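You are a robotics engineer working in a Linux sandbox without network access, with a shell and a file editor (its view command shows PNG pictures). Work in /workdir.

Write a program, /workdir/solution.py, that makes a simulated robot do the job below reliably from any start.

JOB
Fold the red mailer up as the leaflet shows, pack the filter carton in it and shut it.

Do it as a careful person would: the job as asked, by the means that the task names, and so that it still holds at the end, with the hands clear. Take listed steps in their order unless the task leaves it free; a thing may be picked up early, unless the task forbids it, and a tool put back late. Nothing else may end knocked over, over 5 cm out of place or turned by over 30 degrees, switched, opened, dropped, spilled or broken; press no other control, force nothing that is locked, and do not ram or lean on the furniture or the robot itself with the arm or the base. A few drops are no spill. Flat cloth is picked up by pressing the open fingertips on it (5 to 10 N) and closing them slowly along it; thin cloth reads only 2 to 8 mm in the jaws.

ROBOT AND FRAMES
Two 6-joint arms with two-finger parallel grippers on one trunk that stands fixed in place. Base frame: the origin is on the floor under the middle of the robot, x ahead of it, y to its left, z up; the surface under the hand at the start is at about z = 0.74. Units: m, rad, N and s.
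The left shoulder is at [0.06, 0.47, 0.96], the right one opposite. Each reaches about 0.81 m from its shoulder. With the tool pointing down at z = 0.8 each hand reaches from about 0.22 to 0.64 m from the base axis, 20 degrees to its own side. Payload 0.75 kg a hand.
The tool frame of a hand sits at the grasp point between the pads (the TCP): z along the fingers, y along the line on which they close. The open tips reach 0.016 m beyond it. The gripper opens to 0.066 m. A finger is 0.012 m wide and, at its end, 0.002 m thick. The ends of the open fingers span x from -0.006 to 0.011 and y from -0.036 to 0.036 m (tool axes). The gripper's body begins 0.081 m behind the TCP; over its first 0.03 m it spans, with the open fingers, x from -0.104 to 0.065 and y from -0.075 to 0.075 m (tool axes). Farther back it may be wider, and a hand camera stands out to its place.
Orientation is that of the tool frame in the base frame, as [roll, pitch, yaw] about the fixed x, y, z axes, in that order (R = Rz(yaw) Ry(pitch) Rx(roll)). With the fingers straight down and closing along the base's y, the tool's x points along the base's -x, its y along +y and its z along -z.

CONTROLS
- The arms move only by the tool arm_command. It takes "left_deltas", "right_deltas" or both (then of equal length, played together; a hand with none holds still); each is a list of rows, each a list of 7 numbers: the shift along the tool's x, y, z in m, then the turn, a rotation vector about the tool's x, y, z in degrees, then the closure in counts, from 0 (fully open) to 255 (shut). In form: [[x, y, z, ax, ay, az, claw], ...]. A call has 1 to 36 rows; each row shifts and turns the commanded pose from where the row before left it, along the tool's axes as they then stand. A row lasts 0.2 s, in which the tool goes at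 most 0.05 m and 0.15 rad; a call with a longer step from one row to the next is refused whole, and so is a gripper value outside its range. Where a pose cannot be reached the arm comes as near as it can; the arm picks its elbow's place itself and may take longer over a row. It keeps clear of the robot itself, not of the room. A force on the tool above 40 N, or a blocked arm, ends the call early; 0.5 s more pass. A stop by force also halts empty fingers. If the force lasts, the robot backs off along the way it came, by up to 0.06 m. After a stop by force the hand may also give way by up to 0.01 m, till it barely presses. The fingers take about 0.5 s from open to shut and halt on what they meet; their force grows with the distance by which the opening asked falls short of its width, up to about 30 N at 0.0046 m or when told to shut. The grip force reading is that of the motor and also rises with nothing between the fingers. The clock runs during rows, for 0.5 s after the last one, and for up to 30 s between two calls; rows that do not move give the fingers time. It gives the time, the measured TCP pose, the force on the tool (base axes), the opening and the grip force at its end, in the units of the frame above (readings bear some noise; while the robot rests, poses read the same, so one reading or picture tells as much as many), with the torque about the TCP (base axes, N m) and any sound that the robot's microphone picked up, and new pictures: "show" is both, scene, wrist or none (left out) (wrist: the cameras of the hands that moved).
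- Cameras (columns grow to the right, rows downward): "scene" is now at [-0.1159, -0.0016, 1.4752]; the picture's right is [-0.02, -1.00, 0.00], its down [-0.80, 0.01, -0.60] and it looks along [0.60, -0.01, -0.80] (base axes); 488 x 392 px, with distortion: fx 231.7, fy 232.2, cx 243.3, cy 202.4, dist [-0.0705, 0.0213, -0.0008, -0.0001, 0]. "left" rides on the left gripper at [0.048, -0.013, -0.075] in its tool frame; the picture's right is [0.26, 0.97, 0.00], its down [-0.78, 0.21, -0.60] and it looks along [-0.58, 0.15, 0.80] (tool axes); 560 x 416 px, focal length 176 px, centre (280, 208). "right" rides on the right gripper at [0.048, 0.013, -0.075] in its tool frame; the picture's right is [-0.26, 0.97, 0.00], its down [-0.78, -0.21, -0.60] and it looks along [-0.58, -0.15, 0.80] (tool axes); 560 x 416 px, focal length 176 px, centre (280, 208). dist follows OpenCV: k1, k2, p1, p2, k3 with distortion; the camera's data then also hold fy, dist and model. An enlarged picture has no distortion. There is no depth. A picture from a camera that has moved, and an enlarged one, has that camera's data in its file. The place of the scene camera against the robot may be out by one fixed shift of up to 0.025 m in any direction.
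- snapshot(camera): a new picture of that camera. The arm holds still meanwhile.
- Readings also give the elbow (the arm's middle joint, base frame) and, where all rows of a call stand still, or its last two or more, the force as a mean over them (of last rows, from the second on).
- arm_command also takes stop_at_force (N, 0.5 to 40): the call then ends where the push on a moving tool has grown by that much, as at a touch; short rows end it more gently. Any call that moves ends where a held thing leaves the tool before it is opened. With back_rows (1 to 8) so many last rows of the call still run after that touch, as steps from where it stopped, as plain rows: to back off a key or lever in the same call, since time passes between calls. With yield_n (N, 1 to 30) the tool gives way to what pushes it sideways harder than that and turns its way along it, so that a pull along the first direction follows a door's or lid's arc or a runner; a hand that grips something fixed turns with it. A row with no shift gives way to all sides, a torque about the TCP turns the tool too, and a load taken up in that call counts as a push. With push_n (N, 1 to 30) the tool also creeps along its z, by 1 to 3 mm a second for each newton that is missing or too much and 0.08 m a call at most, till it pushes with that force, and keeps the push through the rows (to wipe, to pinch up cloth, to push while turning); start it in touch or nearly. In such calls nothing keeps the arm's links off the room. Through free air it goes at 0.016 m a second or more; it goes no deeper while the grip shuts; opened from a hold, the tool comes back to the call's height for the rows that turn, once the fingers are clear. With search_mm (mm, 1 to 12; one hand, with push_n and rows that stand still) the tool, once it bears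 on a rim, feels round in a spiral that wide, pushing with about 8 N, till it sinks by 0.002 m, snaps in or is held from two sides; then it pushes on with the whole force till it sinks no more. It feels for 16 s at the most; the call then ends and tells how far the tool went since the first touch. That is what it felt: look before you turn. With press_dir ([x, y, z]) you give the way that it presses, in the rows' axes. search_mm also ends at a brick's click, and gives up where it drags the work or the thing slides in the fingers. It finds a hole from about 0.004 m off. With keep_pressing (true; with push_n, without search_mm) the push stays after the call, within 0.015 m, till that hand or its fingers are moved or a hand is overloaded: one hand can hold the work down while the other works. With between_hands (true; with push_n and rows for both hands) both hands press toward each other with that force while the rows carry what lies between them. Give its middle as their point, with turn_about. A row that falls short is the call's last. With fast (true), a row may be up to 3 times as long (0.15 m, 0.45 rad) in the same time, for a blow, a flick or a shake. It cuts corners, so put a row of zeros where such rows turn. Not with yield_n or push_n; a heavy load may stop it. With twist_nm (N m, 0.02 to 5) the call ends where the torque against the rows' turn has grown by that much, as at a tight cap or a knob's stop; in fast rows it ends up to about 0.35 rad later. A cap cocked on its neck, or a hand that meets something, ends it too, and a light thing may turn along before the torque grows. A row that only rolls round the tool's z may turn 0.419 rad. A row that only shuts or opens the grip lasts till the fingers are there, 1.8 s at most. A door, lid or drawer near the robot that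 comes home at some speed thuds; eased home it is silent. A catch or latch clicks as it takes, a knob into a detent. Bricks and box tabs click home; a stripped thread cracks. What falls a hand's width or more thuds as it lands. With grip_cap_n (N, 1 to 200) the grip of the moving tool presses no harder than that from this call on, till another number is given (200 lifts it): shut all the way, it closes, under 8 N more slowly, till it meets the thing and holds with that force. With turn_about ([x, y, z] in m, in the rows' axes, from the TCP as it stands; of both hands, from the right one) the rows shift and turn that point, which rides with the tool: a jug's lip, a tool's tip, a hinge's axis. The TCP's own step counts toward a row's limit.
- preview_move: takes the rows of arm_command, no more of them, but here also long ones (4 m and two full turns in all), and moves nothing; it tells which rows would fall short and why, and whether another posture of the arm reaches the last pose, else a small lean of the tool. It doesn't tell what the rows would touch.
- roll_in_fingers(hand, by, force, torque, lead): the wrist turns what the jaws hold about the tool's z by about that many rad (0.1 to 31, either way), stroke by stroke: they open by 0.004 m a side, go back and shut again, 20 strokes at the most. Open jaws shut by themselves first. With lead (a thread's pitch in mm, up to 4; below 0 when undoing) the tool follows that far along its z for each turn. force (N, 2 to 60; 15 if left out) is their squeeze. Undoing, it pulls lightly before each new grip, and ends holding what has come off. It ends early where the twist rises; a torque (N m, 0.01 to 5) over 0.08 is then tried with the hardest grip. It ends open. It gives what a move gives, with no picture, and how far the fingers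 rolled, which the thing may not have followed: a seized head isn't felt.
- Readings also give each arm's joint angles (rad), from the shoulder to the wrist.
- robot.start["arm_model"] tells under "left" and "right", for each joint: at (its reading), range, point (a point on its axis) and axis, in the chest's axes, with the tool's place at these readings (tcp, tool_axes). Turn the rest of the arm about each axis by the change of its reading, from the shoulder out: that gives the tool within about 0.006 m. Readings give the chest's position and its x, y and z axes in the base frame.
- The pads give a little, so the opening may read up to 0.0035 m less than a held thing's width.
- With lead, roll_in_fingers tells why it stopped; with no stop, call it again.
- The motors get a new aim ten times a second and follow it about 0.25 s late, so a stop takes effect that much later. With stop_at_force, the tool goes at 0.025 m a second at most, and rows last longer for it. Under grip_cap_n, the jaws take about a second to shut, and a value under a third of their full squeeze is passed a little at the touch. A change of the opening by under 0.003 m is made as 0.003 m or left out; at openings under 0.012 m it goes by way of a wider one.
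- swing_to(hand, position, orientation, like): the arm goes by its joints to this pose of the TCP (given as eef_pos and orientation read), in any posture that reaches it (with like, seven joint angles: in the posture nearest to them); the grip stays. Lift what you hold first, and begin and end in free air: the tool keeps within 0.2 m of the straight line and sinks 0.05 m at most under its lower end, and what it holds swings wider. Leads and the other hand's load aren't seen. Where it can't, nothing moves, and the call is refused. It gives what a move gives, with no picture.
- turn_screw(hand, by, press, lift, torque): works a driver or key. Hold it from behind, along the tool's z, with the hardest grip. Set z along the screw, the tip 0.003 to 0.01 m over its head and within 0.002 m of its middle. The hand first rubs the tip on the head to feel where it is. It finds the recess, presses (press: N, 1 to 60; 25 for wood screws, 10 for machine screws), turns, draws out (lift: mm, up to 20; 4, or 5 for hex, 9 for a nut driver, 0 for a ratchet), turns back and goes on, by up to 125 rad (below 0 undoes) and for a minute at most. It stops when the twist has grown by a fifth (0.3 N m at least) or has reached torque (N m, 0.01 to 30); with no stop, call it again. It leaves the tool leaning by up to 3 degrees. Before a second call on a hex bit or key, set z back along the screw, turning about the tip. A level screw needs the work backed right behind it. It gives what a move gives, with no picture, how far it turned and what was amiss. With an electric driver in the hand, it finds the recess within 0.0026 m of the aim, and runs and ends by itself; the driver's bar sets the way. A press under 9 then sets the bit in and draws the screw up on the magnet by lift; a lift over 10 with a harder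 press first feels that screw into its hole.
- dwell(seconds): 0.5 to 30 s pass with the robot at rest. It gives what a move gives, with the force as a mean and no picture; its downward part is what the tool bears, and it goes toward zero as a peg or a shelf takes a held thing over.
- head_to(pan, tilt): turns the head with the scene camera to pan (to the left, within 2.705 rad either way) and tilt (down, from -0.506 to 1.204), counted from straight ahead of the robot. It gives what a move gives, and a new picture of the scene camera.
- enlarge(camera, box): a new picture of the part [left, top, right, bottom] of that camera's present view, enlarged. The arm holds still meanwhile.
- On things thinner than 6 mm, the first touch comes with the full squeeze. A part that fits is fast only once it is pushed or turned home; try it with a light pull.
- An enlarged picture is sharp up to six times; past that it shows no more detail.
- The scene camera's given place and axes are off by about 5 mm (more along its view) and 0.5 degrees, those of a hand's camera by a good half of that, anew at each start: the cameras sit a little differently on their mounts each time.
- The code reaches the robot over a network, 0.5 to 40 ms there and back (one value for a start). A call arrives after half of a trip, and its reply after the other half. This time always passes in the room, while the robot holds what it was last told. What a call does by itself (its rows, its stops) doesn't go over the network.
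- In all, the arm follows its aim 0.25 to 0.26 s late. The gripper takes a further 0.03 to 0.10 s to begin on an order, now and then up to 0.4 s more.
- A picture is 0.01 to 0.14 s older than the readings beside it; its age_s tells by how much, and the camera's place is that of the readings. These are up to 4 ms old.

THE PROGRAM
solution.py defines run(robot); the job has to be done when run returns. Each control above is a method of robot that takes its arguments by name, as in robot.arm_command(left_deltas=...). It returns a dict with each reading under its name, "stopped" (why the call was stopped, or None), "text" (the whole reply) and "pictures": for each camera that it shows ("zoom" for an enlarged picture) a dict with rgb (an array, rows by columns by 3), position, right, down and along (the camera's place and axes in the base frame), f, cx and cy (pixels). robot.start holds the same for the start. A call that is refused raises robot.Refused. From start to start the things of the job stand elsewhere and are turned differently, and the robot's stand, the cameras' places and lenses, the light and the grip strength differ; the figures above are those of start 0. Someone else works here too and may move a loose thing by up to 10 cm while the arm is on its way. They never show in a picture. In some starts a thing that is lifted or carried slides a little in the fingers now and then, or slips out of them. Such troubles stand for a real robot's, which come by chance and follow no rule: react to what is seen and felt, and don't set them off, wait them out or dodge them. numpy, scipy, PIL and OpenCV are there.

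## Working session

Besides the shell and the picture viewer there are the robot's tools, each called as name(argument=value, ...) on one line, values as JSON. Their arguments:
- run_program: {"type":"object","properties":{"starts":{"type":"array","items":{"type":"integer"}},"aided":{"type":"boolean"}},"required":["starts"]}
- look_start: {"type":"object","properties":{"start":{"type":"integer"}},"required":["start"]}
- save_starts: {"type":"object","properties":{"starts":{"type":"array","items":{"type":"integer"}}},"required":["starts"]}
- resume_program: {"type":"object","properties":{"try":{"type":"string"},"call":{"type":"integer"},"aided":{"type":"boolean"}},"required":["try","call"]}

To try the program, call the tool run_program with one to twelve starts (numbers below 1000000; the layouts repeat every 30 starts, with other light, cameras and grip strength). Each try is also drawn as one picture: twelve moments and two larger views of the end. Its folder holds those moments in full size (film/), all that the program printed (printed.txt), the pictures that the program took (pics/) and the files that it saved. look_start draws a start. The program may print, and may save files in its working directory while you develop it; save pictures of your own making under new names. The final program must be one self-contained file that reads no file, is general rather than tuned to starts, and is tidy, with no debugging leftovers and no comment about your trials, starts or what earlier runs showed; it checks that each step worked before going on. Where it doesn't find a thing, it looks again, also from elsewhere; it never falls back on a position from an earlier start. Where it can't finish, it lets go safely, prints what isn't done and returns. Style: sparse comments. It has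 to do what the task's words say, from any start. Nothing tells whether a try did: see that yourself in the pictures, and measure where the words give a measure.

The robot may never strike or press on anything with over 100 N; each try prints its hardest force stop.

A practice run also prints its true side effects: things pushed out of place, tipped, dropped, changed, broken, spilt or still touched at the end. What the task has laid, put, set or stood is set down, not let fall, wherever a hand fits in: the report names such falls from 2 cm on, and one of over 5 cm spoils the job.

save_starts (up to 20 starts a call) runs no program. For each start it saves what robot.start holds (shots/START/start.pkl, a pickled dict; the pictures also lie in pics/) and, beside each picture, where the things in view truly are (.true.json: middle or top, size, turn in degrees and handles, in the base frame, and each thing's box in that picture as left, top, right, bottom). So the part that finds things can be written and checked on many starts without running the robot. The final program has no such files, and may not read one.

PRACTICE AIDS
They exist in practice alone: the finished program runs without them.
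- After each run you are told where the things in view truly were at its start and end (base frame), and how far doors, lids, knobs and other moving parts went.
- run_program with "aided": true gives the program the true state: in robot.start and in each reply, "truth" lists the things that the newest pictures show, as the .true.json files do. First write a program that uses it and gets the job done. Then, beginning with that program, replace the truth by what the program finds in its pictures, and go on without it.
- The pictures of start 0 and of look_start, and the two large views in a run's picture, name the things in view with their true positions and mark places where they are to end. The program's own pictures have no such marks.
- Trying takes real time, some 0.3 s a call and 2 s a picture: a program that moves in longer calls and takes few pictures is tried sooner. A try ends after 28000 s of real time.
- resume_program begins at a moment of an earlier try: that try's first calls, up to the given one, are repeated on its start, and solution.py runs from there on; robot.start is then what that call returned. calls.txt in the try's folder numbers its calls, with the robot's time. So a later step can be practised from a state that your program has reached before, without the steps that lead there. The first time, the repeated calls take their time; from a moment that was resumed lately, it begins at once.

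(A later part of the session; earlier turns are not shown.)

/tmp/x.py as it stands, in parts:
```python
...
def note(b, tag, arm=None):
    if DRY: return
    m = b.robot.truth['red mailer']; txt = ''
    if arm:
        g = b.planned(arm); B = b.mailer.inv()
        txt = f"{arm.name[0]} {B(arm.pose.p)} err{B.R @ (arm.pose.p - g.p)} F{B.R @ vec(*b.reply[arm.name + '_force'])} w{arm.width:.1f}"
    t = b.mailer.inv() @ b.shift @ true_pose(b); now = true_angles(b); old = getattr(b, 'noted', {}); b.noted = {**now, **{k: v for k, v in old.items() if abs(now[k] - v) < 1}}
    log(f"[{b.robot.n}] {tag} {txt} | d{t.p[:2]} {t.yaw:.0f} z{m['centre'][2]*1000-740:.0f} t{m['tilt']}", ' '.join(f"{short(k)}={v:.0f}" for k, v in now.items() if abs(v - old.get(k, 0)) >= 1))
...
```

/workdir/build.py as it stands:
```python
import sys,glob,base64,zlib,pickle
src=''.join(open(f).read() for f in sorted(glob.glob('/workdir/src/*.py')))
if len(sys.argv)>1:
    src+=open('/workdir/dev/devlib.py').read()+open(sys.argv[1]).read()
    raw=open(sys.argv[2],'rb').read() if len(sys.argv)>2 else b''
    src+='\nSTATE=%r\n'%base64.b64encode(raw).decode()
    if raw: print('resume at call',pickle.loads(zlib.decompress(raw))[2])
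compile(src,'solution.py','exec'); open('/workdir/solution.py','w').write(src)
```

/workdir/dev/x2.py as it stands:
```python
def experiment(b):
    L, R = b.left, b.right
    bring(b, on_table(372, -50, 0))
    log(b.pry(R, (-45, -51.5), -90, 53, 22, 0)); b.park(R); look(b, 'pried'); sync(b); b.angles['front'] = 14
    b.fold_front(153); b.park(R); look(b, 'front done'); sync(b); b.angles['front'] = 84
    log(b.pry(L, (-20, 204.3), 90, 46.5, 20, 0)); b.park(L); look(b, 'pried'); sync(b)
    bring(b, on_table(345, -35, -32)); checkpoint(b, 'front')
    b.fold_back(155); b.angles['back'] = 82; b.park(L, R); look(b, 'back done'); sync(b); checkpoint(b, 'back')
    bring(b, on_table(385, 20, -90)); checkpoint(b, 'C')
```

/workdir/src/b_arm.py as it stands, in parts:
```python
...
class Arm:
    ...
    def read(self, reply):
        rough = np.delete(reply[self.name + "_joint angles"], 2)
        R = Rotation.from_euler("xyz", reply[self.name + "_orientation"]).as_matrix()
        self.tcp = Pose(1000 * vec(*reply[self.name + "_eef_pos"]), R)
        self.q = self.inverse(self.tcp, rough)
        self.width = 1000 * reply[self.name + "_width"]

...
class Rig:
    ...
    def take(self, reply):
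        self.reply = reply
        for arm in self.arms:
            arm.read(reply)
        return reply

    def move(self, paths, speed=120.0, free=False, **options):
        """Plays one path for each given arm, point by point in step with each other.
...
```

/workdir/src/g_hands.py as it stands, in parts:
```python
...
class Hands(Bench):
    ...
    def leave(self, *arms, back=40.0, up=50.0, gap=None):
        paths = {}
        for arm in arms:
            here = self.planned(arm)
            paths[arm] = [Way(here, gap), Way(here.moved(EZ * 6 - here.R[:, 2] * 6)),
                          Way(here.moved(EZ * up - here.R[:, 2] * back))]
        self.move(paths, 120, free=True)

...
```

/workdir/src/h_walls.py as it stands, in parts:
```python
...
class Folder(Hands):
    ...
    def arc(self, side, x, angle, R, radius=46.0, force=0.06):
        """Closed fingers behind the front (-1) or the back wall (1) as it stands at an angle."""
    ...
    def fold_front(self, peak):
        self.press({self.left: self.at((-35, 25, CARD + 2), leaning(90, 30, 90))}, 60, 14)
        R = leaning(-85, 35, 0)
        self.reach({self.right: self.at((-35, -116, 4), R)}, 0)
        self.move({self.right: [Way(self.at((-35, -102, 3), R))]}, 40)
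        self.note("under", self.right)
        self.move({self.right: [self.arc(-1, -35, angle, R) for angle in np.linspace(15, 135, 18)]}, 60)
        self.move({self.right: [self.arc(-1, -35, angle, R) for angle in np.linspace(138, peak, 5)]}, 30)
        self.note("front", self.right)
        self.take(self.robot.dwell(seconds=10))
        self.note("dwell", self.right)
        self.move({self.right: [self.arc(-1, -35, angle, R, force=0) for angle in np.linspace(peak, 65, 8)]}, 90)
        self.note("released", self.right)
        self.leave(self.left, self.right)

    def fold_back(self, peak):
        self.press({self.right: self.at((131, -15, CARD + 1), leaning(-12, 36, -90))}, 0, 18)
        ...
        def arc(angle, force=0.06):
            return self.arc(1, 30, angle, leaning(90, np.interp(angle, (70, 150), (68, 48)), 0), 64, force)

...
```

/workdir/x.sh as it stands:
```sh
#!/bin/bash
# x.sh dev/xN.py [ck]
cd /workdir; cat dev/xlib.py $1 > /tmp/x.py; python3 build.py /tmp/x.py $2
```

View /workdir/runs/026_start19/film.png

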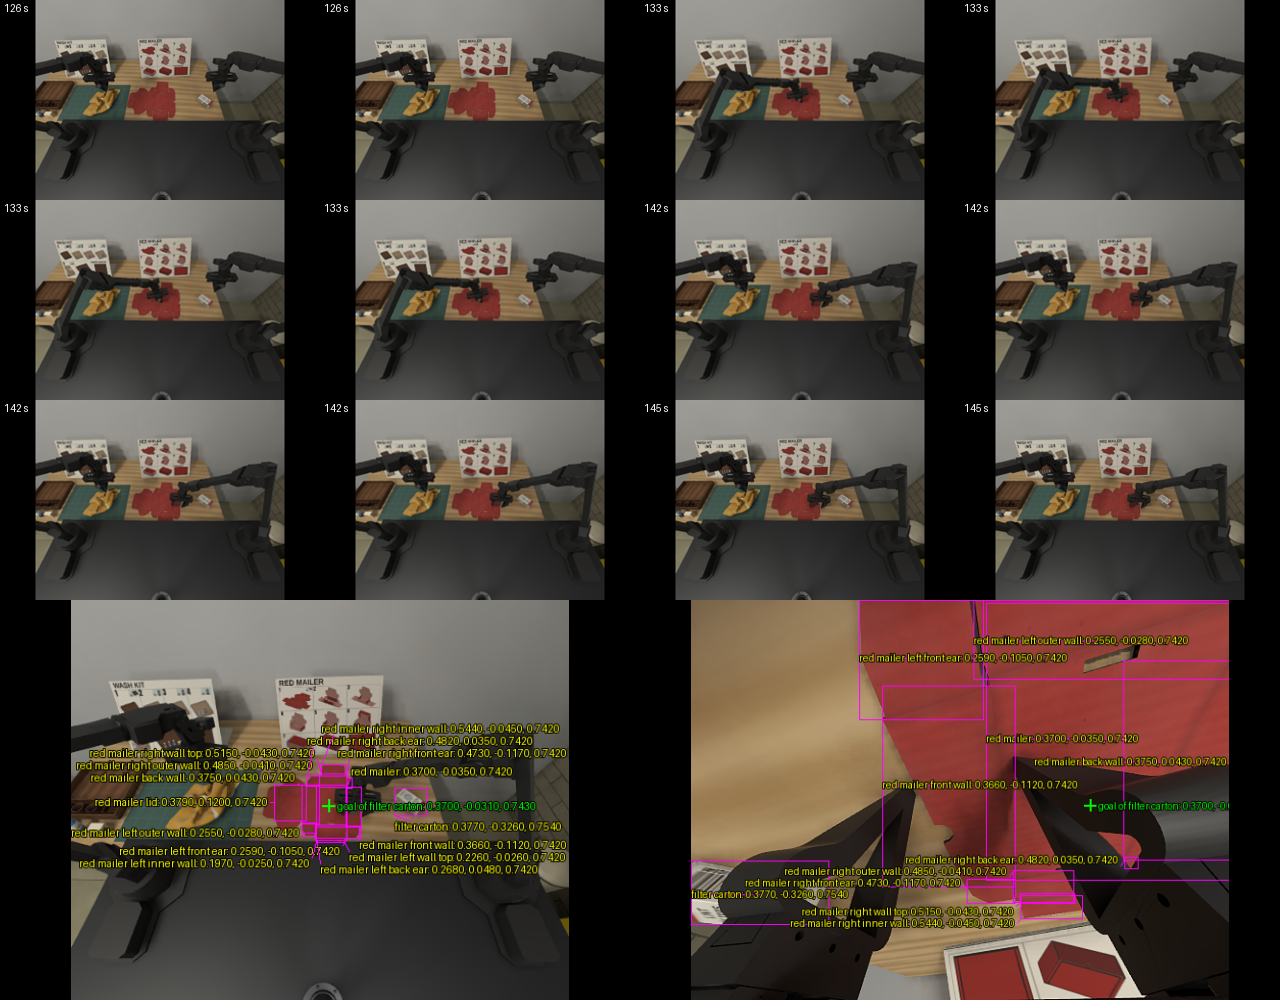

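```bash
cd /workdir && for r in runs/01[0-9]_* runs/02[2-5]_*; do echo "== $r"; grep -v Traceback $r/log.txt | cut -c1-170 | head -14; done 2>/dev/null | head -190
```

```text
== runs/010_start19
----- 50 hover z0 1.3
[32]  left at [-21.1  38.    3.6] err [-1.1  0.  -0.4] F [-2.0, 4.3, 16.3] w 0.0
[32]  right at [-41.5 -87.   27.4] err [-1.5  0.1  0.3] F [-2.6, -5.7, 7.9] w 65.5
[33]  right at [-41.4 -86.8  27.4] err [-1.4  0.3 -0.5] F [3.1, 2.0, -4.0] w 66.1
[34] a=-0.0 right at [-39.6 -84.7  27.6] err [ 0.4 -1.6 -0.3] F [-3.2, -4.1, 2.1] w 66.1
[35] a=-0.0 right at [-39.  -82.7  27.4] err [ 1.  -2.5 -0.5] F [-3.4, -7.0, 4.8] w 66.1
[36] a=-0.0 right at [-37.9 -82.2  27.3] err [ 2.1 -5.1 -0.6] F [-6.7, -15.0, 9.7] w 66.1
[36]  | box [372. -14. 741.] -3.0 0  
[38] end | box [372. -14. 741.] -3.0 0  
[39] released | box [372. -13. 742.] -3.0 0  
[376.9 -22.7 740. ] 0.7249417249417249
----- 50 rise z0 1.4
[42]  left at [-18.9  38.8   3.9] err [ 1.1  0.8 -0.1] F [-1.5, -2.5, 10.5] w 0.0
[42]  right at [-40.8 -87.3  27.4] err [-0.8 -0.2  0.4] F [-3.7, -7.8, 8.9] w 65.5
== runs/011_start19
[33] held | box [372. -14. 741.] -3.0 0  
----- 20 z0 0.9
[35]  right at [-40.2 -72.    9.9] err [-0.2  0.6 -0.1] F [-0.5, -13.3, 4.8] w 66.1
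[36] a=5.0 right at [-40.8 -71.9  14.3] err [-0.8 -0.1 -4.8] F [2.6, -7.3, -4.8] w 66.1
[37] a=-0.0 right at [-46.8 -61.5  28.1] err [-6.8  8.   0. ] F [0.2, -0.3, -3.4] w 66.1
[38] top | box [371. -14. 741.] -3.0 0  
released a=-0.0
later a=-0.0
----- 35 z0 1.0
[42]  right at [-40.2 -72.4  10. ] err [-0.2  0.2  0. ] F [-0.6, -13.1, 4.0] w 66.1
[43] a=4.1 right at [-41.4 -72.   13.7] err [-1.4 -0.2 -5.5] F [2.6, -9.4, -5.1] w 66.1
[44] a=0.3 right at [-46.7 -60.9  28.8] err [-6.7  8.6  0.6] F [0.2, -0.7, -3.1] w 66.1
[45] a=0.3 right at [-46.3 -58.2  35.7] err [-6.3  7.3 -0.8] F [-1.1, -1.0, -3.3] w 66.1
[46] a=0.3 right at [-46.9 -56.5  40.3] err [-6.9  6.5 -0.1] F [-0.6, -0.5, -3.4] w 66.1
== runs/012_start19
[31]  at [-41.9 -77.4  16. ] err [-1.9 -0.3 -0.6] Fest [ 0.6  1.5 -3.4] dir [ 1  1 -1  1 -1 -1] s [ 0.3  1.1 -1.8  0.8  0.4 -0.7] dq [ 0.2 -0.2  0.5  0.  -0.5 -0.1] tau [
[32]  at [ 60.6 -41.1   3.9] err [ 0.6 -1.1 -0.1] Fest [ 1.2 -2.4  2.3] dir [ 1  1 -1  1 -1 -1] s [ -1.5   2.    0.9 -19.6   0.9  -1. ] dq [ 0.5 -0.3 -0.3 -2.  -0.8 -0.1]
[33] held | box [371. -14. 741.] -3.0 0  
[34]  at [-41.7 -76.3   9.5] err [-1.7  0.8 -0. ] Fest [ 0.1  0.9 -0.1] dir [ 1  1 -1  1 -1 -1] s [-0.1  1.2 -1.  -1.3 -0.1  0.8] dq [ 0.2 -0.   0.1  0.1 -0.1 -0.3] tau [
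----- 20 z0 1.0
[35]  at [-41.2 -70.6   9.7] err [-1.2  2.  -0.1] Fest [ 0.4 -1.6 -3.2] dir [ 1  1 -1 -1  1  1] s [ 4.7  0.8 -1.5  7.8 -0.8 -0.3] dq [ 0.3  0.1 -0.1  0.1 -0.2  0.3] tau [
[36] 5 a=2.3 bk=-0.0 at [-42.2 -69.   11.5] err [-2.2  3.5 -2.9] Fest [ 0.5 -1.   1.4] dir [ 1 -1 -1 -1  1  1] s [ 4.5 -1.5 -1.3  2.5  0.9  3.3] dq [ 0.3  0.5 -0.1  0.9 -
[37] 10 a=6.6 bk=-0.0 at [-42.2 -68.4  15.8] err [-2.2  3.4 -3.1] Fest [ 0.5 -1.3  4.5] dir [ 1 -1 -1 -1  1  1] s [ 4.8 -1.5 -1.4  0.2  1.2  4.5] dq [ 0.2  0.5 -0.1  1.2 
[38] 15 a=0.4 bk=-0.0 at [-46.6 -62.6  24.2] err [-6.6  8.2  0.8] Fest [ 0.4  0.7 -0.1] dir [ 1 -1 -1 -1  1  1] s [ 1.1 -1.1 -1.6 -2.1  2.1  2.5] dq [ 0.9  0.   0.   1.6 
[39] 20 a=0.4 bk=-0.0 at [-46.8 -61.2  28. ] err [-6.8  8.3  0.2] Fest [ 0.6  1.5 -5.3] dir [ 1 -1 -1 -1  1  1] s [ 0.2 -1.1 -1.2  1.1  1.8 -1.1] dq [ 1.1  0.2 -0.1  1.  
[40] top | box [372. -11. 741.] -4.0 0  
released a=0.4
[43]  at [-40.1 -76.1   9.3] err [-0.1  1.  -0.2] Fest [ 0.2  0.6 -1.3] dir [ 1  1 -1  1 -1 -1] s [ 0.3  1.1 -0.3  0.9 -0.6 -2. ] dq [ 0.1  0.1 -0.2 -0.2 -0.   0.2] tau [
----- 45 z0 0.8
== runs/013_start19
  File "solution.py", line 770, in run
    try: experiment(b)
         ~~~~~~~~~~^^^
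  File "solution.py", line 807, in experiment
    goto(b, {a: P[a](70) for a in b.arms})
    ~~~~^^^^^^^^^^^^^^^^^^^^^^^^^^^^^^^^^^
  File "solution.py", line 783, in goto
    b.swing({a: a.joints_for(p, vec(0, 0, 1.5, 0, 1.5, 0)) for a, p in d.items()})
    ~~~~~~~^^^^^^^^^^^^^^^^^^^^^^^^^^^^^^^^^^^^^^^^^^^^^^^^^^^^^^^^^^^^^^^^^^^^^^^
  File "solution.py", line 264, in swing
    return self.play(steps, True, **options)
           ~~~~~~~~~^^^^^^^^^^^^^^^^^^^^^^^^
  File "solution.py", line 293, in play
    self.send(rows, options)
== runs/014_start19
done: calls 83 real 136
== runs/015_start11
[29]  | box [344.  -7. 741.] -95.0 0  
[347.   -0.4 740. ] -95.52092861937 [2.5 1.5 1.3 1.6 0.8 0.8 1.3 1.7 2. ] [3.9 1.7 2.2 1.1 1.3 1.1 1.8 1.4 1.9]
== checkpoint cal at call 29, t=67.9
done: calls 29 real 81
== runs/016_start11
  File "solution.py", line 770, in run
    try: experiment(b)
         ~~~~~~~~~~^^^
  File "solution.py", line 840, in experiment
    pinch(b, R, 'front', (45, -51.5), (0, -1), 53, 60, 5, 12)
    ~~~~~^^^^^^^^^^^^^^^^^^^^^^^^^^^^^^^^^^^^^^^^^^^^^^^^^^^^
  File "solution.py", line 822, in pinch
    b.move({arm: [Way(O(length + 6, 1, -8)), Way(O(length + 6, 1, -8), None, (0, 0, -2))]}, 25); where(b, arm, 'touch')
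    ~~~~~~^^^^^^^^^^^^^^^^^^^^^^^^^^^^^^^^^^^^^^^^^^^^^^^^^^^^^^^^^^^^^^^^^^^^^^^^^^^^^^^^^^^^^
  File "solution.py", line 257, in move
    return self.play(steps, free, lead=speed < 100, **options)
           ~~~~~~~~~^^^^^^^^^^^^^^^^^^^^^^^^^^^^^^^^^^^^^^^^^^
  File "solution.py", line 293, in play
    self.send(rows, options)
== runs/017_start11
right hand would fall short: row 1 (row 1: the arm would meet the robot's body; short by 0.027 m and 0.0 rad; no clear posture reaches the last pose from here; it does wi
every row is in reach
down 752 -50 [(180, 'B64'), (200, 'B24'), (220, 'B24'), (240, 'B3'), (260, '-'), (290, '-')]
down 752 -200 [(180, 'B50'), (200, 'B19'), (220, 'B18'), (240, '-'), (260, '-'), (290, '-')]
down 800 -50 [(180, 'B31'), (200, '-'), (220, '-'), (240, '-'), (260, '-'), (290, '-')]
down 800 -200 [(180, 'B24'), (200, '-'), (220, '-'), (240, '-'), (260, '-'), (290, '-')]
down90 752 -50 [(180, 'B123'), (200, 'B102'), (220, 'B76'), (240, 'B18'), (260, '-'), (290, '-')]
down90 752 -200 [(180, 'B96'), (200, 'B78'), (220, 'B58'), (240, 'B14'), (260, '-'), (290, '-')]
down90 800 -50 [(180, 'B94'), (200, 'B67'), (220, 'B33'), (240, '-'), (260, '-'), (290, '-')]
down90 800 -200 [(180, 'B69'), (200, 'B48'), (220, 'B24'), (240, '-'), (260, '-'), (290, '-')]
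right45 752 -50 [(180, 'B72'), (200, 'B41'), (220, 'B40'), (240, 'B8'), (260, '-'), (290, '-')]
right45 752 -200 [(180, 'B56'), (200, 'B31'), (220, 'B31'), (240, 'B4'), (260, '-'), (290, '-')]
right45 800 -50 [(180, 'B63'), (200, 'B14'), (220, '-'), (240, '-'), (260, '-'), (290, '-')]
right45 800 -200 [(180, 'B46'), (200, 'B10'), (220, '-'), (240, '-'), (260, '-'), (290, '-')]
== runs/018_start11
------ (('inner', -1), (-148.2, -25), (-1, 0), 51.1, 60, 3, 8)
[32] touch left at [-172.7  -26.4    4.5] err [ 1.  -1.4 -0.9] F [1.0, 0.8, 9.9] w 66.1
[33] pressed left at [-164.6  -25.6    1.4] err [ 1.7 -0.6 -0.9] F [-2.7, 1.6, 6.5] w 65.8
[33]  | box [344.  -8. 741.] -95.0 0  
[34] closed G=4.1 left at [-165.1  -25.4    1.3] err [ 1.2 -0.4 -1. ] F [-2.7, 2.6, 9.3] w 64.0
[35] 10 a=4.3 G=3.9 left at [-164.9  -25.7    5.6] err [ 1.2 -0.7 -1.4] F [-3.4, 3.6, 7.5] w 63.7
[36] 20 a=8.9 G=1.7 left at [-163.9  -25.5   10.1] err [ 1.1 -0.5 -1.5] F [-2.6, 5.5, 7.0] w 63.3
[37] 30 a=-0.1 G=0.0 left at [-162.  -27.   12.] err [ 1.2 -2.  -4.1] F [-0.8, 1.6, 1.2] w 40.6
[38] 40 a=-0.1 G=0.1 left at [-159.2  -29.3   14.6] err [ 1.4 -4.3 -5.5] F [-2.5, 4.9, 1.1] w 25.5
[39] 50 a=-0.1 G=0.0 left at [-155.9  -29.4   17.3] err [ 1.5 -4.4 -6.4] F [-3.2, 5.7, 2.3] w 5.3
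[40] 60 a=-0.1 G=11.5 left at [-150.9  -29.4   20.1] err [ 2.7 -4.4 -6.6] F [-3.0, 6.2, 2.1] w 0.0
[41] top | box [344.  -8. 742.] -95.0 0  
[42] released | box [345. -11. 742.] -95.0 0  Ltop=1
[44] end | box [345. -11. 742.] -95.0 0  Ltop=1
== runs/019_start11
------ ('front', (-70, -51.5), (0, -1), 53, 48, 12, 18)
[32] touch left at [-70.  -79.7   4.8] err [ 0.  -0.9 -0.7] F [-0.1, 0.1, 7.7] w 65.8
[33] pressed left at [-70.3 -72.1   1.7] err [-0.3 -0.6 -0.7] F [-2.4, 2.5, 15.6] w 65.8
[33]  | box [344.  -7. 741.] -95.0 0  
[34] closed G=9.6 left at [-70.3 -71.9   1.7] err [-0.3 -0.4 -0.6] F [-1.2, -0.5, 19.0] w 64.8
[37] 4 a=3.9 G=9.5 left at [-70.2 -72.    3.4] err [-0.2 -0.5 -0.9] F [-1.8, 2.8, 14.2] w 64.8
[39] 8 a=8.1 G=10.0 left at [-70.2 -71.6   5.5] err [-0.2 -0.2 -0.7] F [-3.4, 3.2, 15.5] w 64.8
[41] dwell a=8.0 left at [-70.1 -71.5   5.5] err [-0.1 -0.1 -0.7] F [-1.1, -0.2, 17.8] w 64.4
[42] 12 a=11.9 G=9.9 left at [-70.2 -71.1   7.1] err [-0.2 -0.  -1.1] F [-3.2, 0.8, 15.9] w 64.4
[44] 16 a=15.5 G=9.9 left at [-70.5 -70.7   9.2] err [-0.5  0.1 -0.9] F [-0.5, -1.3, 17.5] w 64.0
[46] 20 a=0.1 G=0.4 left at [-71.7 -66.4   9.1] err [-1.7  3.8 -2.9] F [2.3, -2.7, 10.6] w 47.9
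[48] 24 a=0.1 G=0.1 left at [-73.1 -64.9   8.9] err [-3.1  4.6 -4.9] F [0.4, 2.1, 6.1] w 35.3
[50] top | box [337.  -3. 741.] -95.0 0  
[51] released | box [344.  -7. 741.] -95.0 0  
== runs/022_start19
------ ('front', (-40, -51.5), -90, 53, 0, 48, 22, 24)
[78] touch right at [-41.7 -78.1   5.1] err [-1.7  0.7 -0.4] F [-6.2, -6.9, 6.8] w 64.1
[79] pressed right at [-40.9 -76.    1.8] err [-0.9 -4.5 -0.5] F [-5.1, -7.9, 21.5] w 63.6
[79]  | box [379.  -1. 741.] -3.0 0  
[80] closed G=18.9 right at [-40.6 -75.1   1.7] err [-0.6 -3.5 -0.6] F [-3.0, -6.8, 23.7] w 59.4
[80]  | box [379.  -1. 741.] -3.0 0  
[81] 6 a=5.6 G=18.3 right at [-40.8 -75.    4.2] err [-0.8 -3.5 -1. ] F [-6.0, -9.1, 21.3] w 59.1
[82] 12 a=11.7 G=17.6 right at [-40.6 -74.9   7.3] err [-0.6 -3.8 -0.8] F [-5.6, -11.3, 22.8] w 58.8
[83] 18 a=17.8 G=16.9 right at [-40.5 -74.1  10.1] err [-0.5 -3.6 -1. ] F [-5.9, -12.8, 21.9] w 58.0
[84] 24 a=20.1 G=19.9 right at [-40.2 -74.5  11.9] err [-0.2 -5.  -2.1] F [-4.9, -13.3, 22.6] w 50.1
[85] 30 a=25.4 G=19.9 right at [-40.2 -73.7  13.9] err [-0.2 -5.4 -2.8] F [-6.2, -18.1, 24.8] w 50.1
[86] 36 a=31.0 G=18.7 right at [-40.2 -72.2  16.3] err [-0.2 -5.4 -3. ] F [-8.4, -21.7, 26.2] w 50.1
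the right arm cannot reach where it has to go
   STOPPED 87 stopped in row 3 (right hand): the held thing left the tool; the commanded pose is now the measured one
== runs/023_start19
[81] stroke | box [371. -47. 742.] -3.0 0  
[87] clamped r [-43.7 -76.3   2.1] err[ 1.3 -3.7 -0.2] F[-1.8 -7.6 21.4] w56.6 | d[ 0. -0.] -0 z1 t0 
[88] pried r [-44.4 -72.1  18.2] err[ 0.6 -0.6 -2.3] F[ -1.3 -11.5  23. ] w50.1 | d[-0.1  2. ] -0 z1 t0 front=36
True
[93] pried | box [373. -39. 742.] -3.0 0  front=13
[96] holds l [-35.3  23.9   6.2] err[-0.3 -1.1  3.5] F[-3.5  5.7 17. ] w59.9 | d[ 0.1 -1. ] -0 z1 t0 front=13
[99] under r [ -35.9 -102.2    2. ] err[-0.9 -1.2 -1. ] F[-1.2 -2.2  2.9] w0.0 | d[ 0.1 -1. ] -0 z1 t0 
[100] front 43 r [-35.  -93.6  24.6] err[ 0.  -4.3 -4.6] F[ -1.4 -10.   -3.2] w0.0 | d[ 0.1 -1. ] -0 z1 t0 front=36
[101] front 79 r [-34.3 -62.7  44.7] err[ 0.7 -0.4 -0.3] F[-2.3 -7.4  3.4] w0.0 | d[ 0.1 -1. ] -0 z1 t0 front=79
[102] front 115 r [-34.8 -33.8  41.4] err[ 0.2  0.2 -0.5] F[-2.3 -5.6  2.7] w0.0 | d[ 0.1 -1. ] -0 z1 t0 front=117
[103] front 152 r [-33.8 -16.2  27. ] err[ 1.2 -3.2  4.2] F[ -9.4 -20.9  19.4] w0.0 | d[0. 0.] -0 z1 t0 front=146 Lfear=-23 Rfear=-23
[108] front done | box [373. -38. 742.] -3.0 0  front=76 Lfear=-13 Rfear=-13?
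== checkpoint front at call 108, t=183.9
[112] clamped l [-19.3 224.9   1.8] err[ 0.7  2.8 -0.4] F[-1.1  5.9 22.3] w51.5 | d[ 0. -0.] -0 z2 t0 front=76 Lfear=-13 Rfear=-13
== runs/024_start19
[112] clamped l [-20.  225.    1.8] err[ 0.   2.9 -0.3] F[-3.3  6.2 22.4] w51.2 | d[ 0. -0.] -0 z2 t0 front=76 Lfear=-13 Rfear=-13
[113] pried l [-20.5 223.2  16.8] err[-0.5  1.4 -1.7] F[-3.  10.4 21.1] w44.0 | d[1.  0.1] -0 z2 t0 tuck=37
True
[118] pried | box [374. -41. 742.] -3.0 0  front=75 tuck=13 Lfear=-13 Rfear=-13
[121] holds r [-20.2  -9.2   4.9] err[-0.2  0.8  2.2] F[-2.4 -3.2 16.5] w59.9 | d[0. 0.] -0 z1 t0 tuck=13
[124] under l [-19.1 247.3   3.6] err[0.9 0.3 0.6] F[-2.9  1.   3.3] w0.0 | d[0. 0.] -0 z1 t0 
[125] lid l [-17.6 207.   73.5] err[ 2.4  2.  -1.5] F[-0.6  3.2 -4. ] w0.0 | d[1.  0.1] -0 z1 t0 back=13 lid=13 tuck=26
[126] lid l [-17.8 161.9  93.8] err[ 2.2  1.9 -1.2] F[-2.1  3.2  1.1] w0.0 | d[1.  0.1] -0 z1 t0 back=31 lid=14 tuck=17
[127] lid l [-16.7 111.2  85.6] err[3.3 1.2 0.6] F[-3.4  3.7  4.2] w0.0 | d[1.  0.1] -0 z1 t0 back=51 lid=10
[128] lid l [-18.5  78.6  59.4] err[ 1.5  3.6 -0.6] F[-2.   4.8  1.5] w0.0 | d[1.  0.1] -0 z1 t0 back=65 lid=6
[129] lid l [-18.4  34.6  51.7] err[ 1.6 -2.4  8.6] F[-1.8  7.   2.8] w0.0 | d[1.  0.1] -0 z1 t0 back=110 lid=-6
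[130] let go l [-19.1  31.2  53.6] err[ 0.9 -5.7 10.5] F[0.1 1.3 0.1] w0.0 | d[ -0.3 -33.1] -0 z3 t1 back=75 lid=5
[131] back 132 l [-16.   17.2  50.3] err[ 4.  -5.9 15.3] F[-3.   7.  14.4] w0.0 | d[  3.5 -47.9] 1 z1 t0 lid=6
[132] back 152 l [-20.7  10.3  23.9] err[-0.7 -2.6  1.2] F[-1.   1.3  1.5] w0.0 | d[  4.4 -83.9] 2 z2 t0 back=66 lid=3
== runs/025_start19
[81] stroke | box [369. -37. 741.] -4.0 0  
[87] clamped r [-45.1 -74.5   1.6] err[-0.1 -2.  -0.7] F[-0.8 -2.7 22.2] w58.2 | d[-0.1  1. ] -0 z1 t0 
[88] pried r [-45.8 -70.7  18.2] err[-0.8  0.9 -2.2] F[ -2.9 -11.8  22.5] w49.8 | d[-0.2  3. ] -0 z1 t0 front=36
True
[93] pried | box [370. -32. 742.] -4.0 0  front=13
[96] holds l [-36.4  23.4   6.1] err[-1.4 -1.6  1.4] F[-1.6  1.1 14.8] w59.9 | d[-1.  -0.1] -0 z1 t0 front=13
[99] under r [ -35.8 -102.     1.8] err[-0.8 -0.  -1.2] F[-3.8 -5.1  3.6] w0.0 | d[ 0. -0.] -0 z1 t0 
[100] front 50 r [-35.4 -90.8  29.3] err[-0.3 -4.3 -4. ] F[-1.6 -8.4 -2.7] w0.0 | d[ 0. -0.] -0 z1 t0 front=42
[101] front 92 r [-35.3 -52.1  46.2] err[-0.2  0.3  0. ] F[-2.9 -7.7  3.9] w0.0 | d[ 0. -0.] -0 z1 t0 front=92
[102] front 135 r [-35.8 -21.8  34.2] err[-0.7 -0.1  0.4] F[-3.3 -7.5  5.5] w0.0 | d[ 0. -0.] -0 z1 t0 front=135
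[103] front 140 r [-35.6 -19.9  32.3] err[-0.6 -1.   1.3] F[ -4.6 -10.2   7.7] w0.0 | d[ 0. -0.] -0 z1 t0 front=138 Lfear=-5 Rfear=-5
[104] front 145 r [-35.5 -17.6  29.7] err[-0.5 -1.3  1.8] F[ -5.1 -13.    9.9] w0.0 | d[ 0. -0.] -0 z1 t0 front=142 Lfear=-14 Rfear=-14
[105] front 150 r [-35.4 -15.3  26.9] err[-0.4 -4.5  0.1] F[ -6.2 -18.3  12.3] w0.0 | d[ 0. -0.] -0 z1 t0 front=147 Lfear=-26 Rfear=-26
[106] front 155 r [-35.1 -13.6  24.6] err[-0.1 -4.8  1.3] F[ -5.3 -17.9  14. ] w0.0 | d[-0.1  1. ] -0 z1 t0 front=150 Lfear=-39 Rfear=-39
```

```bash
cd /workdir && python3 - <<'E'
import re
s=open('src/h_walls.py').read()
old=s[s.index("        self.move({self.right: [self.arc(-1, -35, angle, R) for angle in np.linspace(15, 135, 18)]}, 60)"):s.index("        self.leave(self.left, self.right)\n\n    def fold_back")]
new='''        self.move({self.right: [self.arc(-1, -35, angle, R) for angle in np.linspace(15, 65, 8)]}, 60)
        for waits in ([], [15], [15], [30], [30, 30]):
            self.move({self.right: [self.arc(-1, -35, angle, R) for angle in np.linspace(65, peak, 10)]}, 60)
            self.note("front", self.right)
            for w in waits:
                self.take(self.robot.dwell(seconds=w))
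            self.move({self.right: [self.arc(-1, -35, angle, R, force=0) for angle in np.linspace(peak, 55, 8)]}, 90)
            self.note("released %s" % waits, self.right)
'''
s=s.replace(old,new)
open('src/h_walls.py','w').write(s)
E
sed -i 's/-90, 53, 22, 0/-90, 53, 19, 0/; s/fold_front(153)/fold_front(138)/; s/46.5, 20, 0/46.5, 18, 0/' dev/x2.py; ./x.sh dev/x2.py runs/021_start19/ck_flat.pkl
```

```text
resume at call 75
```

resume_program(try="021_start19", call=75, aided=true)

```text
start 19: the program ran to its end; ended at 418 s after 99 calls; force stops 0; side effects: none; picture: runs/027_start19/film.png
truly, at the start (base frame, m): red mailer middle [0.371, -0.014, 0.741], turned -3.0 degrees; filter carton middle [0.377, -0.326, 0.754], turned 134.0 degrees; red mailer inside top [0.372, -0.01, 0.743], turned -3.0 degrees; red mailer back wall middle [0.375, 0.065, 0.741], turned to -0.0 degrees (shut 90.0, open 0.0); red mailer lid middle [0.379, 0.141, 0.741], turned to -0.0 degrees (shut 90.0, open 0.0); red mailer left back ear middle [0.268, 0.068, 0.741], turned to 0.0 degrees (shut 90.0, open 0.0); red mailer left lid wing middle [0.283, 0.146, 0.741], turned to 0.0 degrees (shut 90.0, open 0.0); red mailer left outer wall middle [0.257, -0.008, 0.741], turned to -0.0 degrees (shut 90.0, open 0.0); red mailer right back ear middle [0.482, 0.058, 0.741], turned to 0.0 degrees (shut 90.0, open 0.0); red mailer right lid wing middle [0.475, 0.137, 0.741], turned to 0.0 degrees (shut 90.0, open 0.0); red mailer tuck flap middle [0.383, 0.213, 0.741], turned to -0.0 degrees (shut 90.0, open 0.0); red mailer left wall top middle [0.227, -0.006, 0.741], turned to -0.0 degrees (shut 90.0, open 0.0); red mailer right outer wall middle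 [0.486, -0.019, 0.741], turned to -0.0 degrees (shut 90.0, open 0.0); red mailer front wall middle [0.368, -0.091, 0.741], turned to 0.0 degrees (shut 90.0, open 0.0); red mailer left inner wall middle [0.198, -0.005, 0.741], turned to -0.0 degrees (shut 90.0, open 0.0); red mailer left front ear middle [0.26, -0.085, 0.741], turned to -0.0 degrees (shut 90.0, open 0.0)
truly, at the end (base frame, m): red mailer middle [0.377, 0.029, 0.741], turned -89.0 degrees; filter carton middle [0.377, -0.326, 0.754], turned 134.0 degrees; red mailer inside top [0.381, 0.029, 0.743], turned -89.0 degrees; hair towel middle [0.376, 0.426, 0.763], its own corners [[0.356, 0.417, 0.745], [0.482, 0.329, 0.748], [0.467, 0.51, 0.745], [0.265, 0.562, 0.745]], 33% lying open; red mailer left inner wall middle [0.374, 0.202, 0.742], turned to -0.0 degrees (shut 90.0, open 0.0); red mailer left front ear middle [0.321, 0.135, 0.766], turned to -0.7 degrees (shut 90.0, open 0.0); red mailer left lid wing middle [0.451, 0.126, 0.842], turned to 0.5 degrees (shut 90.0, open 0.0); red mailer left wall top middle [0.374, 0.173, 0.742], turned to -0.0 degrees (shut 90.0, open 0.0); red mailer right inner wall middle [0.381, -0.145, 0.743], turned to 0.1 degrees (shut 90.0, open 0.0); red mailer left outer wall middle [0.375, 0.144, 0.742], turned to 0.2 degrees (shut 90.0, open 0.0); red mailer right front ear middle [0.325, -0.08, 0.766], turned to -0.7 degrees (shut 90.0, open 0.0); red mailer right wall top middle [0.38, -0.116, 0.742], turned to 1.3 degrees (shut 90.0, open 0.0); red mailer right lid wing middle [0.455, -0.066, 0.842], turned to 0.4 degrees (shut 90.0, open 0.0); red mailer left back ear middle [0.435, 0.137, 0.765], turned to -4.0 degrees (shut 90.0, open 0.0); red mailer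 right outer wall middle [0.38, -0.086, 0.742], turned to 0.2 degrees (shut 90.0, open 0.0); red mailer tuck flap middle [0.46, 0.03, 0.913], turned to 15.5 degrees (shut 90.0, open 0.0)
truly, parts that move: red mailer back wall turns from 90 (shut) to 0 (open) degrees: -0 at the start, -0.1 to 144.3 on the way, 74.3 at the end; red mailer lid turns from 90 (shut) to 0 (open) degrees: -0 at the start, -0.1 to 14 on the way, 4.7 at the end; red mailer left back ear turns from 90 (shut) to 0 (open) degrees: 0 at the start, -14.5 to 0.6 on the way, -4 at the end; red mailer left lid wing turns from 90 (shut) to 0 (open) degrees: 0 at the start, 0 to 0.6 on the way, 0.5 at the end; red mailer left outer wall turns from 90 (shut) to 0 (open) degrees: -0 at the start, -0 to 0.6 on the way, 0.2 at the end; red mailer right back ear turns from 90 (shut) to 0 (open) degrees: 0 at the start, -14.6 to 0.8 on the way, -4 at the end; red mailer right lid wing turns from 90 (shut) to 0 (open) degrees: 0 at the start, 0 to 0.5 on the way, 0.4 at the end; red mailer tuck flap turns from 90 (shut) to 0 (open) degrees: -0 at the start, -0 to 38 on the way, 15.5 at the end
```

```bash
cd /workdir && cat $(ls -d runs/* | tail -1)/log.txt
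```

```text
[81] stroke | box [369. -37. 742.] -3.0 0  
[87] clamped r [-44.8 -75.1   1.7] err[ 0.2 -2.5 -0.6] F[-3.2 -7.1 20.6] w59.4 | d[ 0.1 -1. ] -0 z1 t0 
[88] pried r [-45.3 -70.9  18.7] err[-0.3  0.7 -1.8] F[ -2.3 -12.6  22.5] w48.7 | d[-0.2  3. ] -1 z1 t0 front=36
True
[93] pried | box [370. -32. 742.] -4.0 0  front=12
[99] under r [ -35.9 -103.2    1.4] err[-0.9 -1.2 -1.6] F[-4.3 -6.3  4.1] w0.0 | d[ 0.1 -1. ] -0 z1 t0 front=11
[101] front r [-35.4 -21.3  32.1] err[-0.4 -1.3 -0. ] F[ -5.1 -11.7   7.8] w0.0 | d[ 0. -0.] -0 z1 t0 front=137 Lfear=-4 Rfear=-4
[102] released [] r [-35.6 -83.   35. ] err[-0.6  0.2 -1. ] F[1.4 1.3 1.1] w0.0 | d[ 0. -0.] -0 z1 t0 front=70 Lfear=-1 Rfear=-1
[103] front r [-36.  -20.1  33.2] err[-1.  -0.2  1.1] F[-4.7 -9.8  6.9] w0.0 | d[ 0. -0.] -0 z1 t0 front=137 Lfear=-4 Rfear=-4
[105] released [15] r [-35.8 -83.6  35. ] err[-0.7 -0.4 -1. ] F[0.5 1.1 0.8] w0.0 | d[ 0. -0.] -0 z1 t0 front=84 Lfear=-1 Rfear=-1
[106] front r [-36.8 -19.7  33.9] err[-1.8  0.3  1.8] F[-4.1 -8.5  7.3] w0.0 | d[ 0. -0.] -0 z1 t0 front=137 Lfear=-3 Rfear=-3
[108] released [15] r [-34.6 -82.3  36.1] err[0.4 0.8 0.1] F[2.3 0.5 1.8] w0.0 | d[1.  0.1] -0 z1 t0 front=84 Lfear=-1 Rfear=-1
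[109] front r [-34.9 -18.9  33.5] err[0.1 1.1 1.4] F[-3.5 -9.7  6.9] w0.0 | d[1.  0.1] -0 z1 t0 front=138 Lfear=-5 Rfear=-5
[111] released [30] r [-34.4 -81.6  37. ] err[0.7 1.5 1. ] F[0.6 0.4 1.3] w0.0 | d[1.  0.1] 1 z1 t0 front=84 Lfear=-1 Rfear=-1
[112] front r [-35.7 -18.4  34.3] err[-0.7  1.6  2.2] F[-3.  -7.8  7.4] w0.0 | d[1.  0.1] 1 z1 t0 front=137 Lfear=-4 Rfear=-4
[115] released [30, 30] r [-34.4 -81.9  36.7] err[0.7 1.2 0.7] F[0.5 1.7 0.4] w0.0 | d[1.9 1.1] 1 z1 t0 front=84 Lfear=-1 Rfear=-1
[119] front done | box [371. -31. 742.] -3.0 0  front=84
[123] clamped l [-20.9 223.3   2. ] err[-0.9  1.3 -0.1] F[-4.5  3.5 19.8] w52.4 | d[ 0.1 -1. ] -0 z2 t0 
[124] pried l [-21.  221.7  17. ] err[-1.   0.  -1.6] F[-4.3  9.5 20.1] w44.0 | d[ 1.1 -1.9] -0 z2 t0 tuck=38
True
[129] pried | box [372. -35. 742.] -3.0 0  front=84 tuck=14
[132] gripped r [ 38.8 -55.9  33.3] err[-1.2 -0.9 -1.9] F[-2.9 -3.   1.8] w28.0 | d[0. 0.] -0 z2 t0 tuck=14
[133] steered r [-24.6 -60.5  35. ] err[-0.5 -0.2 -0.2] F[ 1.3  2.7 -0.4] w2.5 | d[-17.9  -2.9] -28 z2 t0 front=86
[135] stroke | box [354. -37. 742.] -31.0 0  front=84 tuck=14?
[138] gripped r [ 41.2 -55.5  33.5] err[ 1.2 -0.7 -1.7] F[-0.5 -1.   2.1] w28.3 | d[-0.  0.] -0 z2 t0 front=84
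[139] steered r [ 21.4 -53.5  34.5] err[-0.  -0.2 -0.7] F[1.1 7.1 0.1] w2.5 | d[-7.7  1.2] -0 z2 t0 front=86
[141] stroke | box [348. -32. 742.] -31.0 0  front=84 tuck=14?
== checkpoint front at call 143, t=366.8
[146] holds r [130.1 -15.5   3.9] err[-0.9 -0.5  0.2] F[-0.9 -0.2 24.9] w0.0 | d[-0. -0.] -0 z2 t0 front=84 Rtop=1
[149] under l [-19.2 246.3   2.3] err[ 0.8  0.3 -0.7] F[ 6.4  3.7 -3. ] w0.0 | d[-0. -0.] -0 z2 t0 
[150] lid l [-18.9 227.2  41.1] err[1.1 5.2 1.1] F[-5.   2.8  3. ] w0.0 | d[ 0.5 -0.9] -0 z1 t0 back=6 lid=7 tuck=24
[151] lid l [-15.4 191.2  46. ] err[-0.4  1.2 -2. ] F[1.4 1.7 1.1] w0.0 | d[-0.3 -1.4] -0 z3 t1 back=12 lid=11 tuck=22
[152] lid l [ -9.  167.6  57.8] err[ 1.   7.6 -0.2] F[-9.5  7.2  4. ] w0.0 | d[ 0.2 -2.2] -0 z3 t1 back=19 lid=14 tuck=16
[153] lid l [  0.6 134.4  66.6] err[ 0.6  4.4 -1.4] F[-5.7  1.2  2.3] w0.0 | d[ 0.7 -3.1] 1 z6 t3 back=29 Router=3
[154] lid l [ 10.6 105.7  67.7] err[ 0.6  5.7 -0.3] F[-6.3  3.1  2.2] w0.0 | d[ 0.7 -3.1] 1 z6 t3 back=44 lid=12
[155] lid l [21.8 86.1 62.4] err[1.8 6.1 0.4] F[-1.3  5.2 -0.3] w0.0 | d[ 0.7 -3.1] 1 z6 t3 back=56 lid=9
[156] back 95 l [31.  48.9 64.3] err[1.  0.7 0.8] F[-0.1  2.6 -2.9] w0.0 | d[ 0.7 -3.1] 1 z2 t0 back=90 lid=7 Rbear=-0 Router=-0
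[157] back 117 l [30.6 25.  58.8] err[0.6 0.8 1.7] F[-2.5  3.7 -1.6] w0.0 | d[ 0.7 -3.1] 1 z2 t0 back=113
[158] back 140 l [31.   4.2 45. ] err[ 1.   2.1 -0.1] F[-8.1  6.   4.5] w0.0 | d[ 0.7 -3.1] 1 z2 t0 back=136 Lbear=-1
[159] back 145 l [31.5  1.2 41.9] err[1.5 2.6 1.3] F[-3.1  7.5  7.3] w0.0 | d[ 0.7 -3.1] 1 z2 t0 back=140 lid=8 Lbear=-5 Rbear=-6
[160] back 150 l [32.  -0.7 40.1] err[2.  3.9 4.1] F[-10.7   7.4   8.3] w0.0 | d[ 0.7 -3.1] 1 z2 t0 back=142 Lbear=-10 Rbear=-10
[161] back 155 l [32.5 -3.  38.1] err[2.5 4.2 7. ] F[-12.5   9.6  10.4] w0.0 | d[ 1.2 -3.9] 1 z2 t0 back=144 lid=10 Lbear=-14 Rbear=-15
[162] released l [30.6 75.4 60.4] err[ 0.6 -0.   1.2] F[-6.5 -0.2  2.6] w0.0 | d[ 1.7 -4.8] 2 z2 t0 back=77 lid=5 Lbear=-4 Rbear=-4
[166] back done | box [347. -36. 742.] -29.0 0  front=84 back=77? lid=5 tuck=16 Lbear=-4 Rbear=-4? Rtop=1
== checkpoint back at call 166, t=403.4
[169] gripped r [ 38.5 -54.3  33.4] err[-1.5  0.5 -1.8] F[0.4 1.1 1.5] w16.0 | d[0. 0.] -0 z2 t0 
[170] steered r [-32.1  11.   34. ] err[-0.5  0.2 -1.2] F[-0.3 -8.   0.8] w2.2 | d[-5.3 71.4] -60 z2 t0 front=86 back=74
[172] stroke | box [377.  29. 741.] -89.0 0  front=84 back=74 lid=5 tuck=16 Lbear=-4? Rbear=-4 Rtop=1
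== checkpoint C at call 174, t=418.3
done: calls 174 real 432
```

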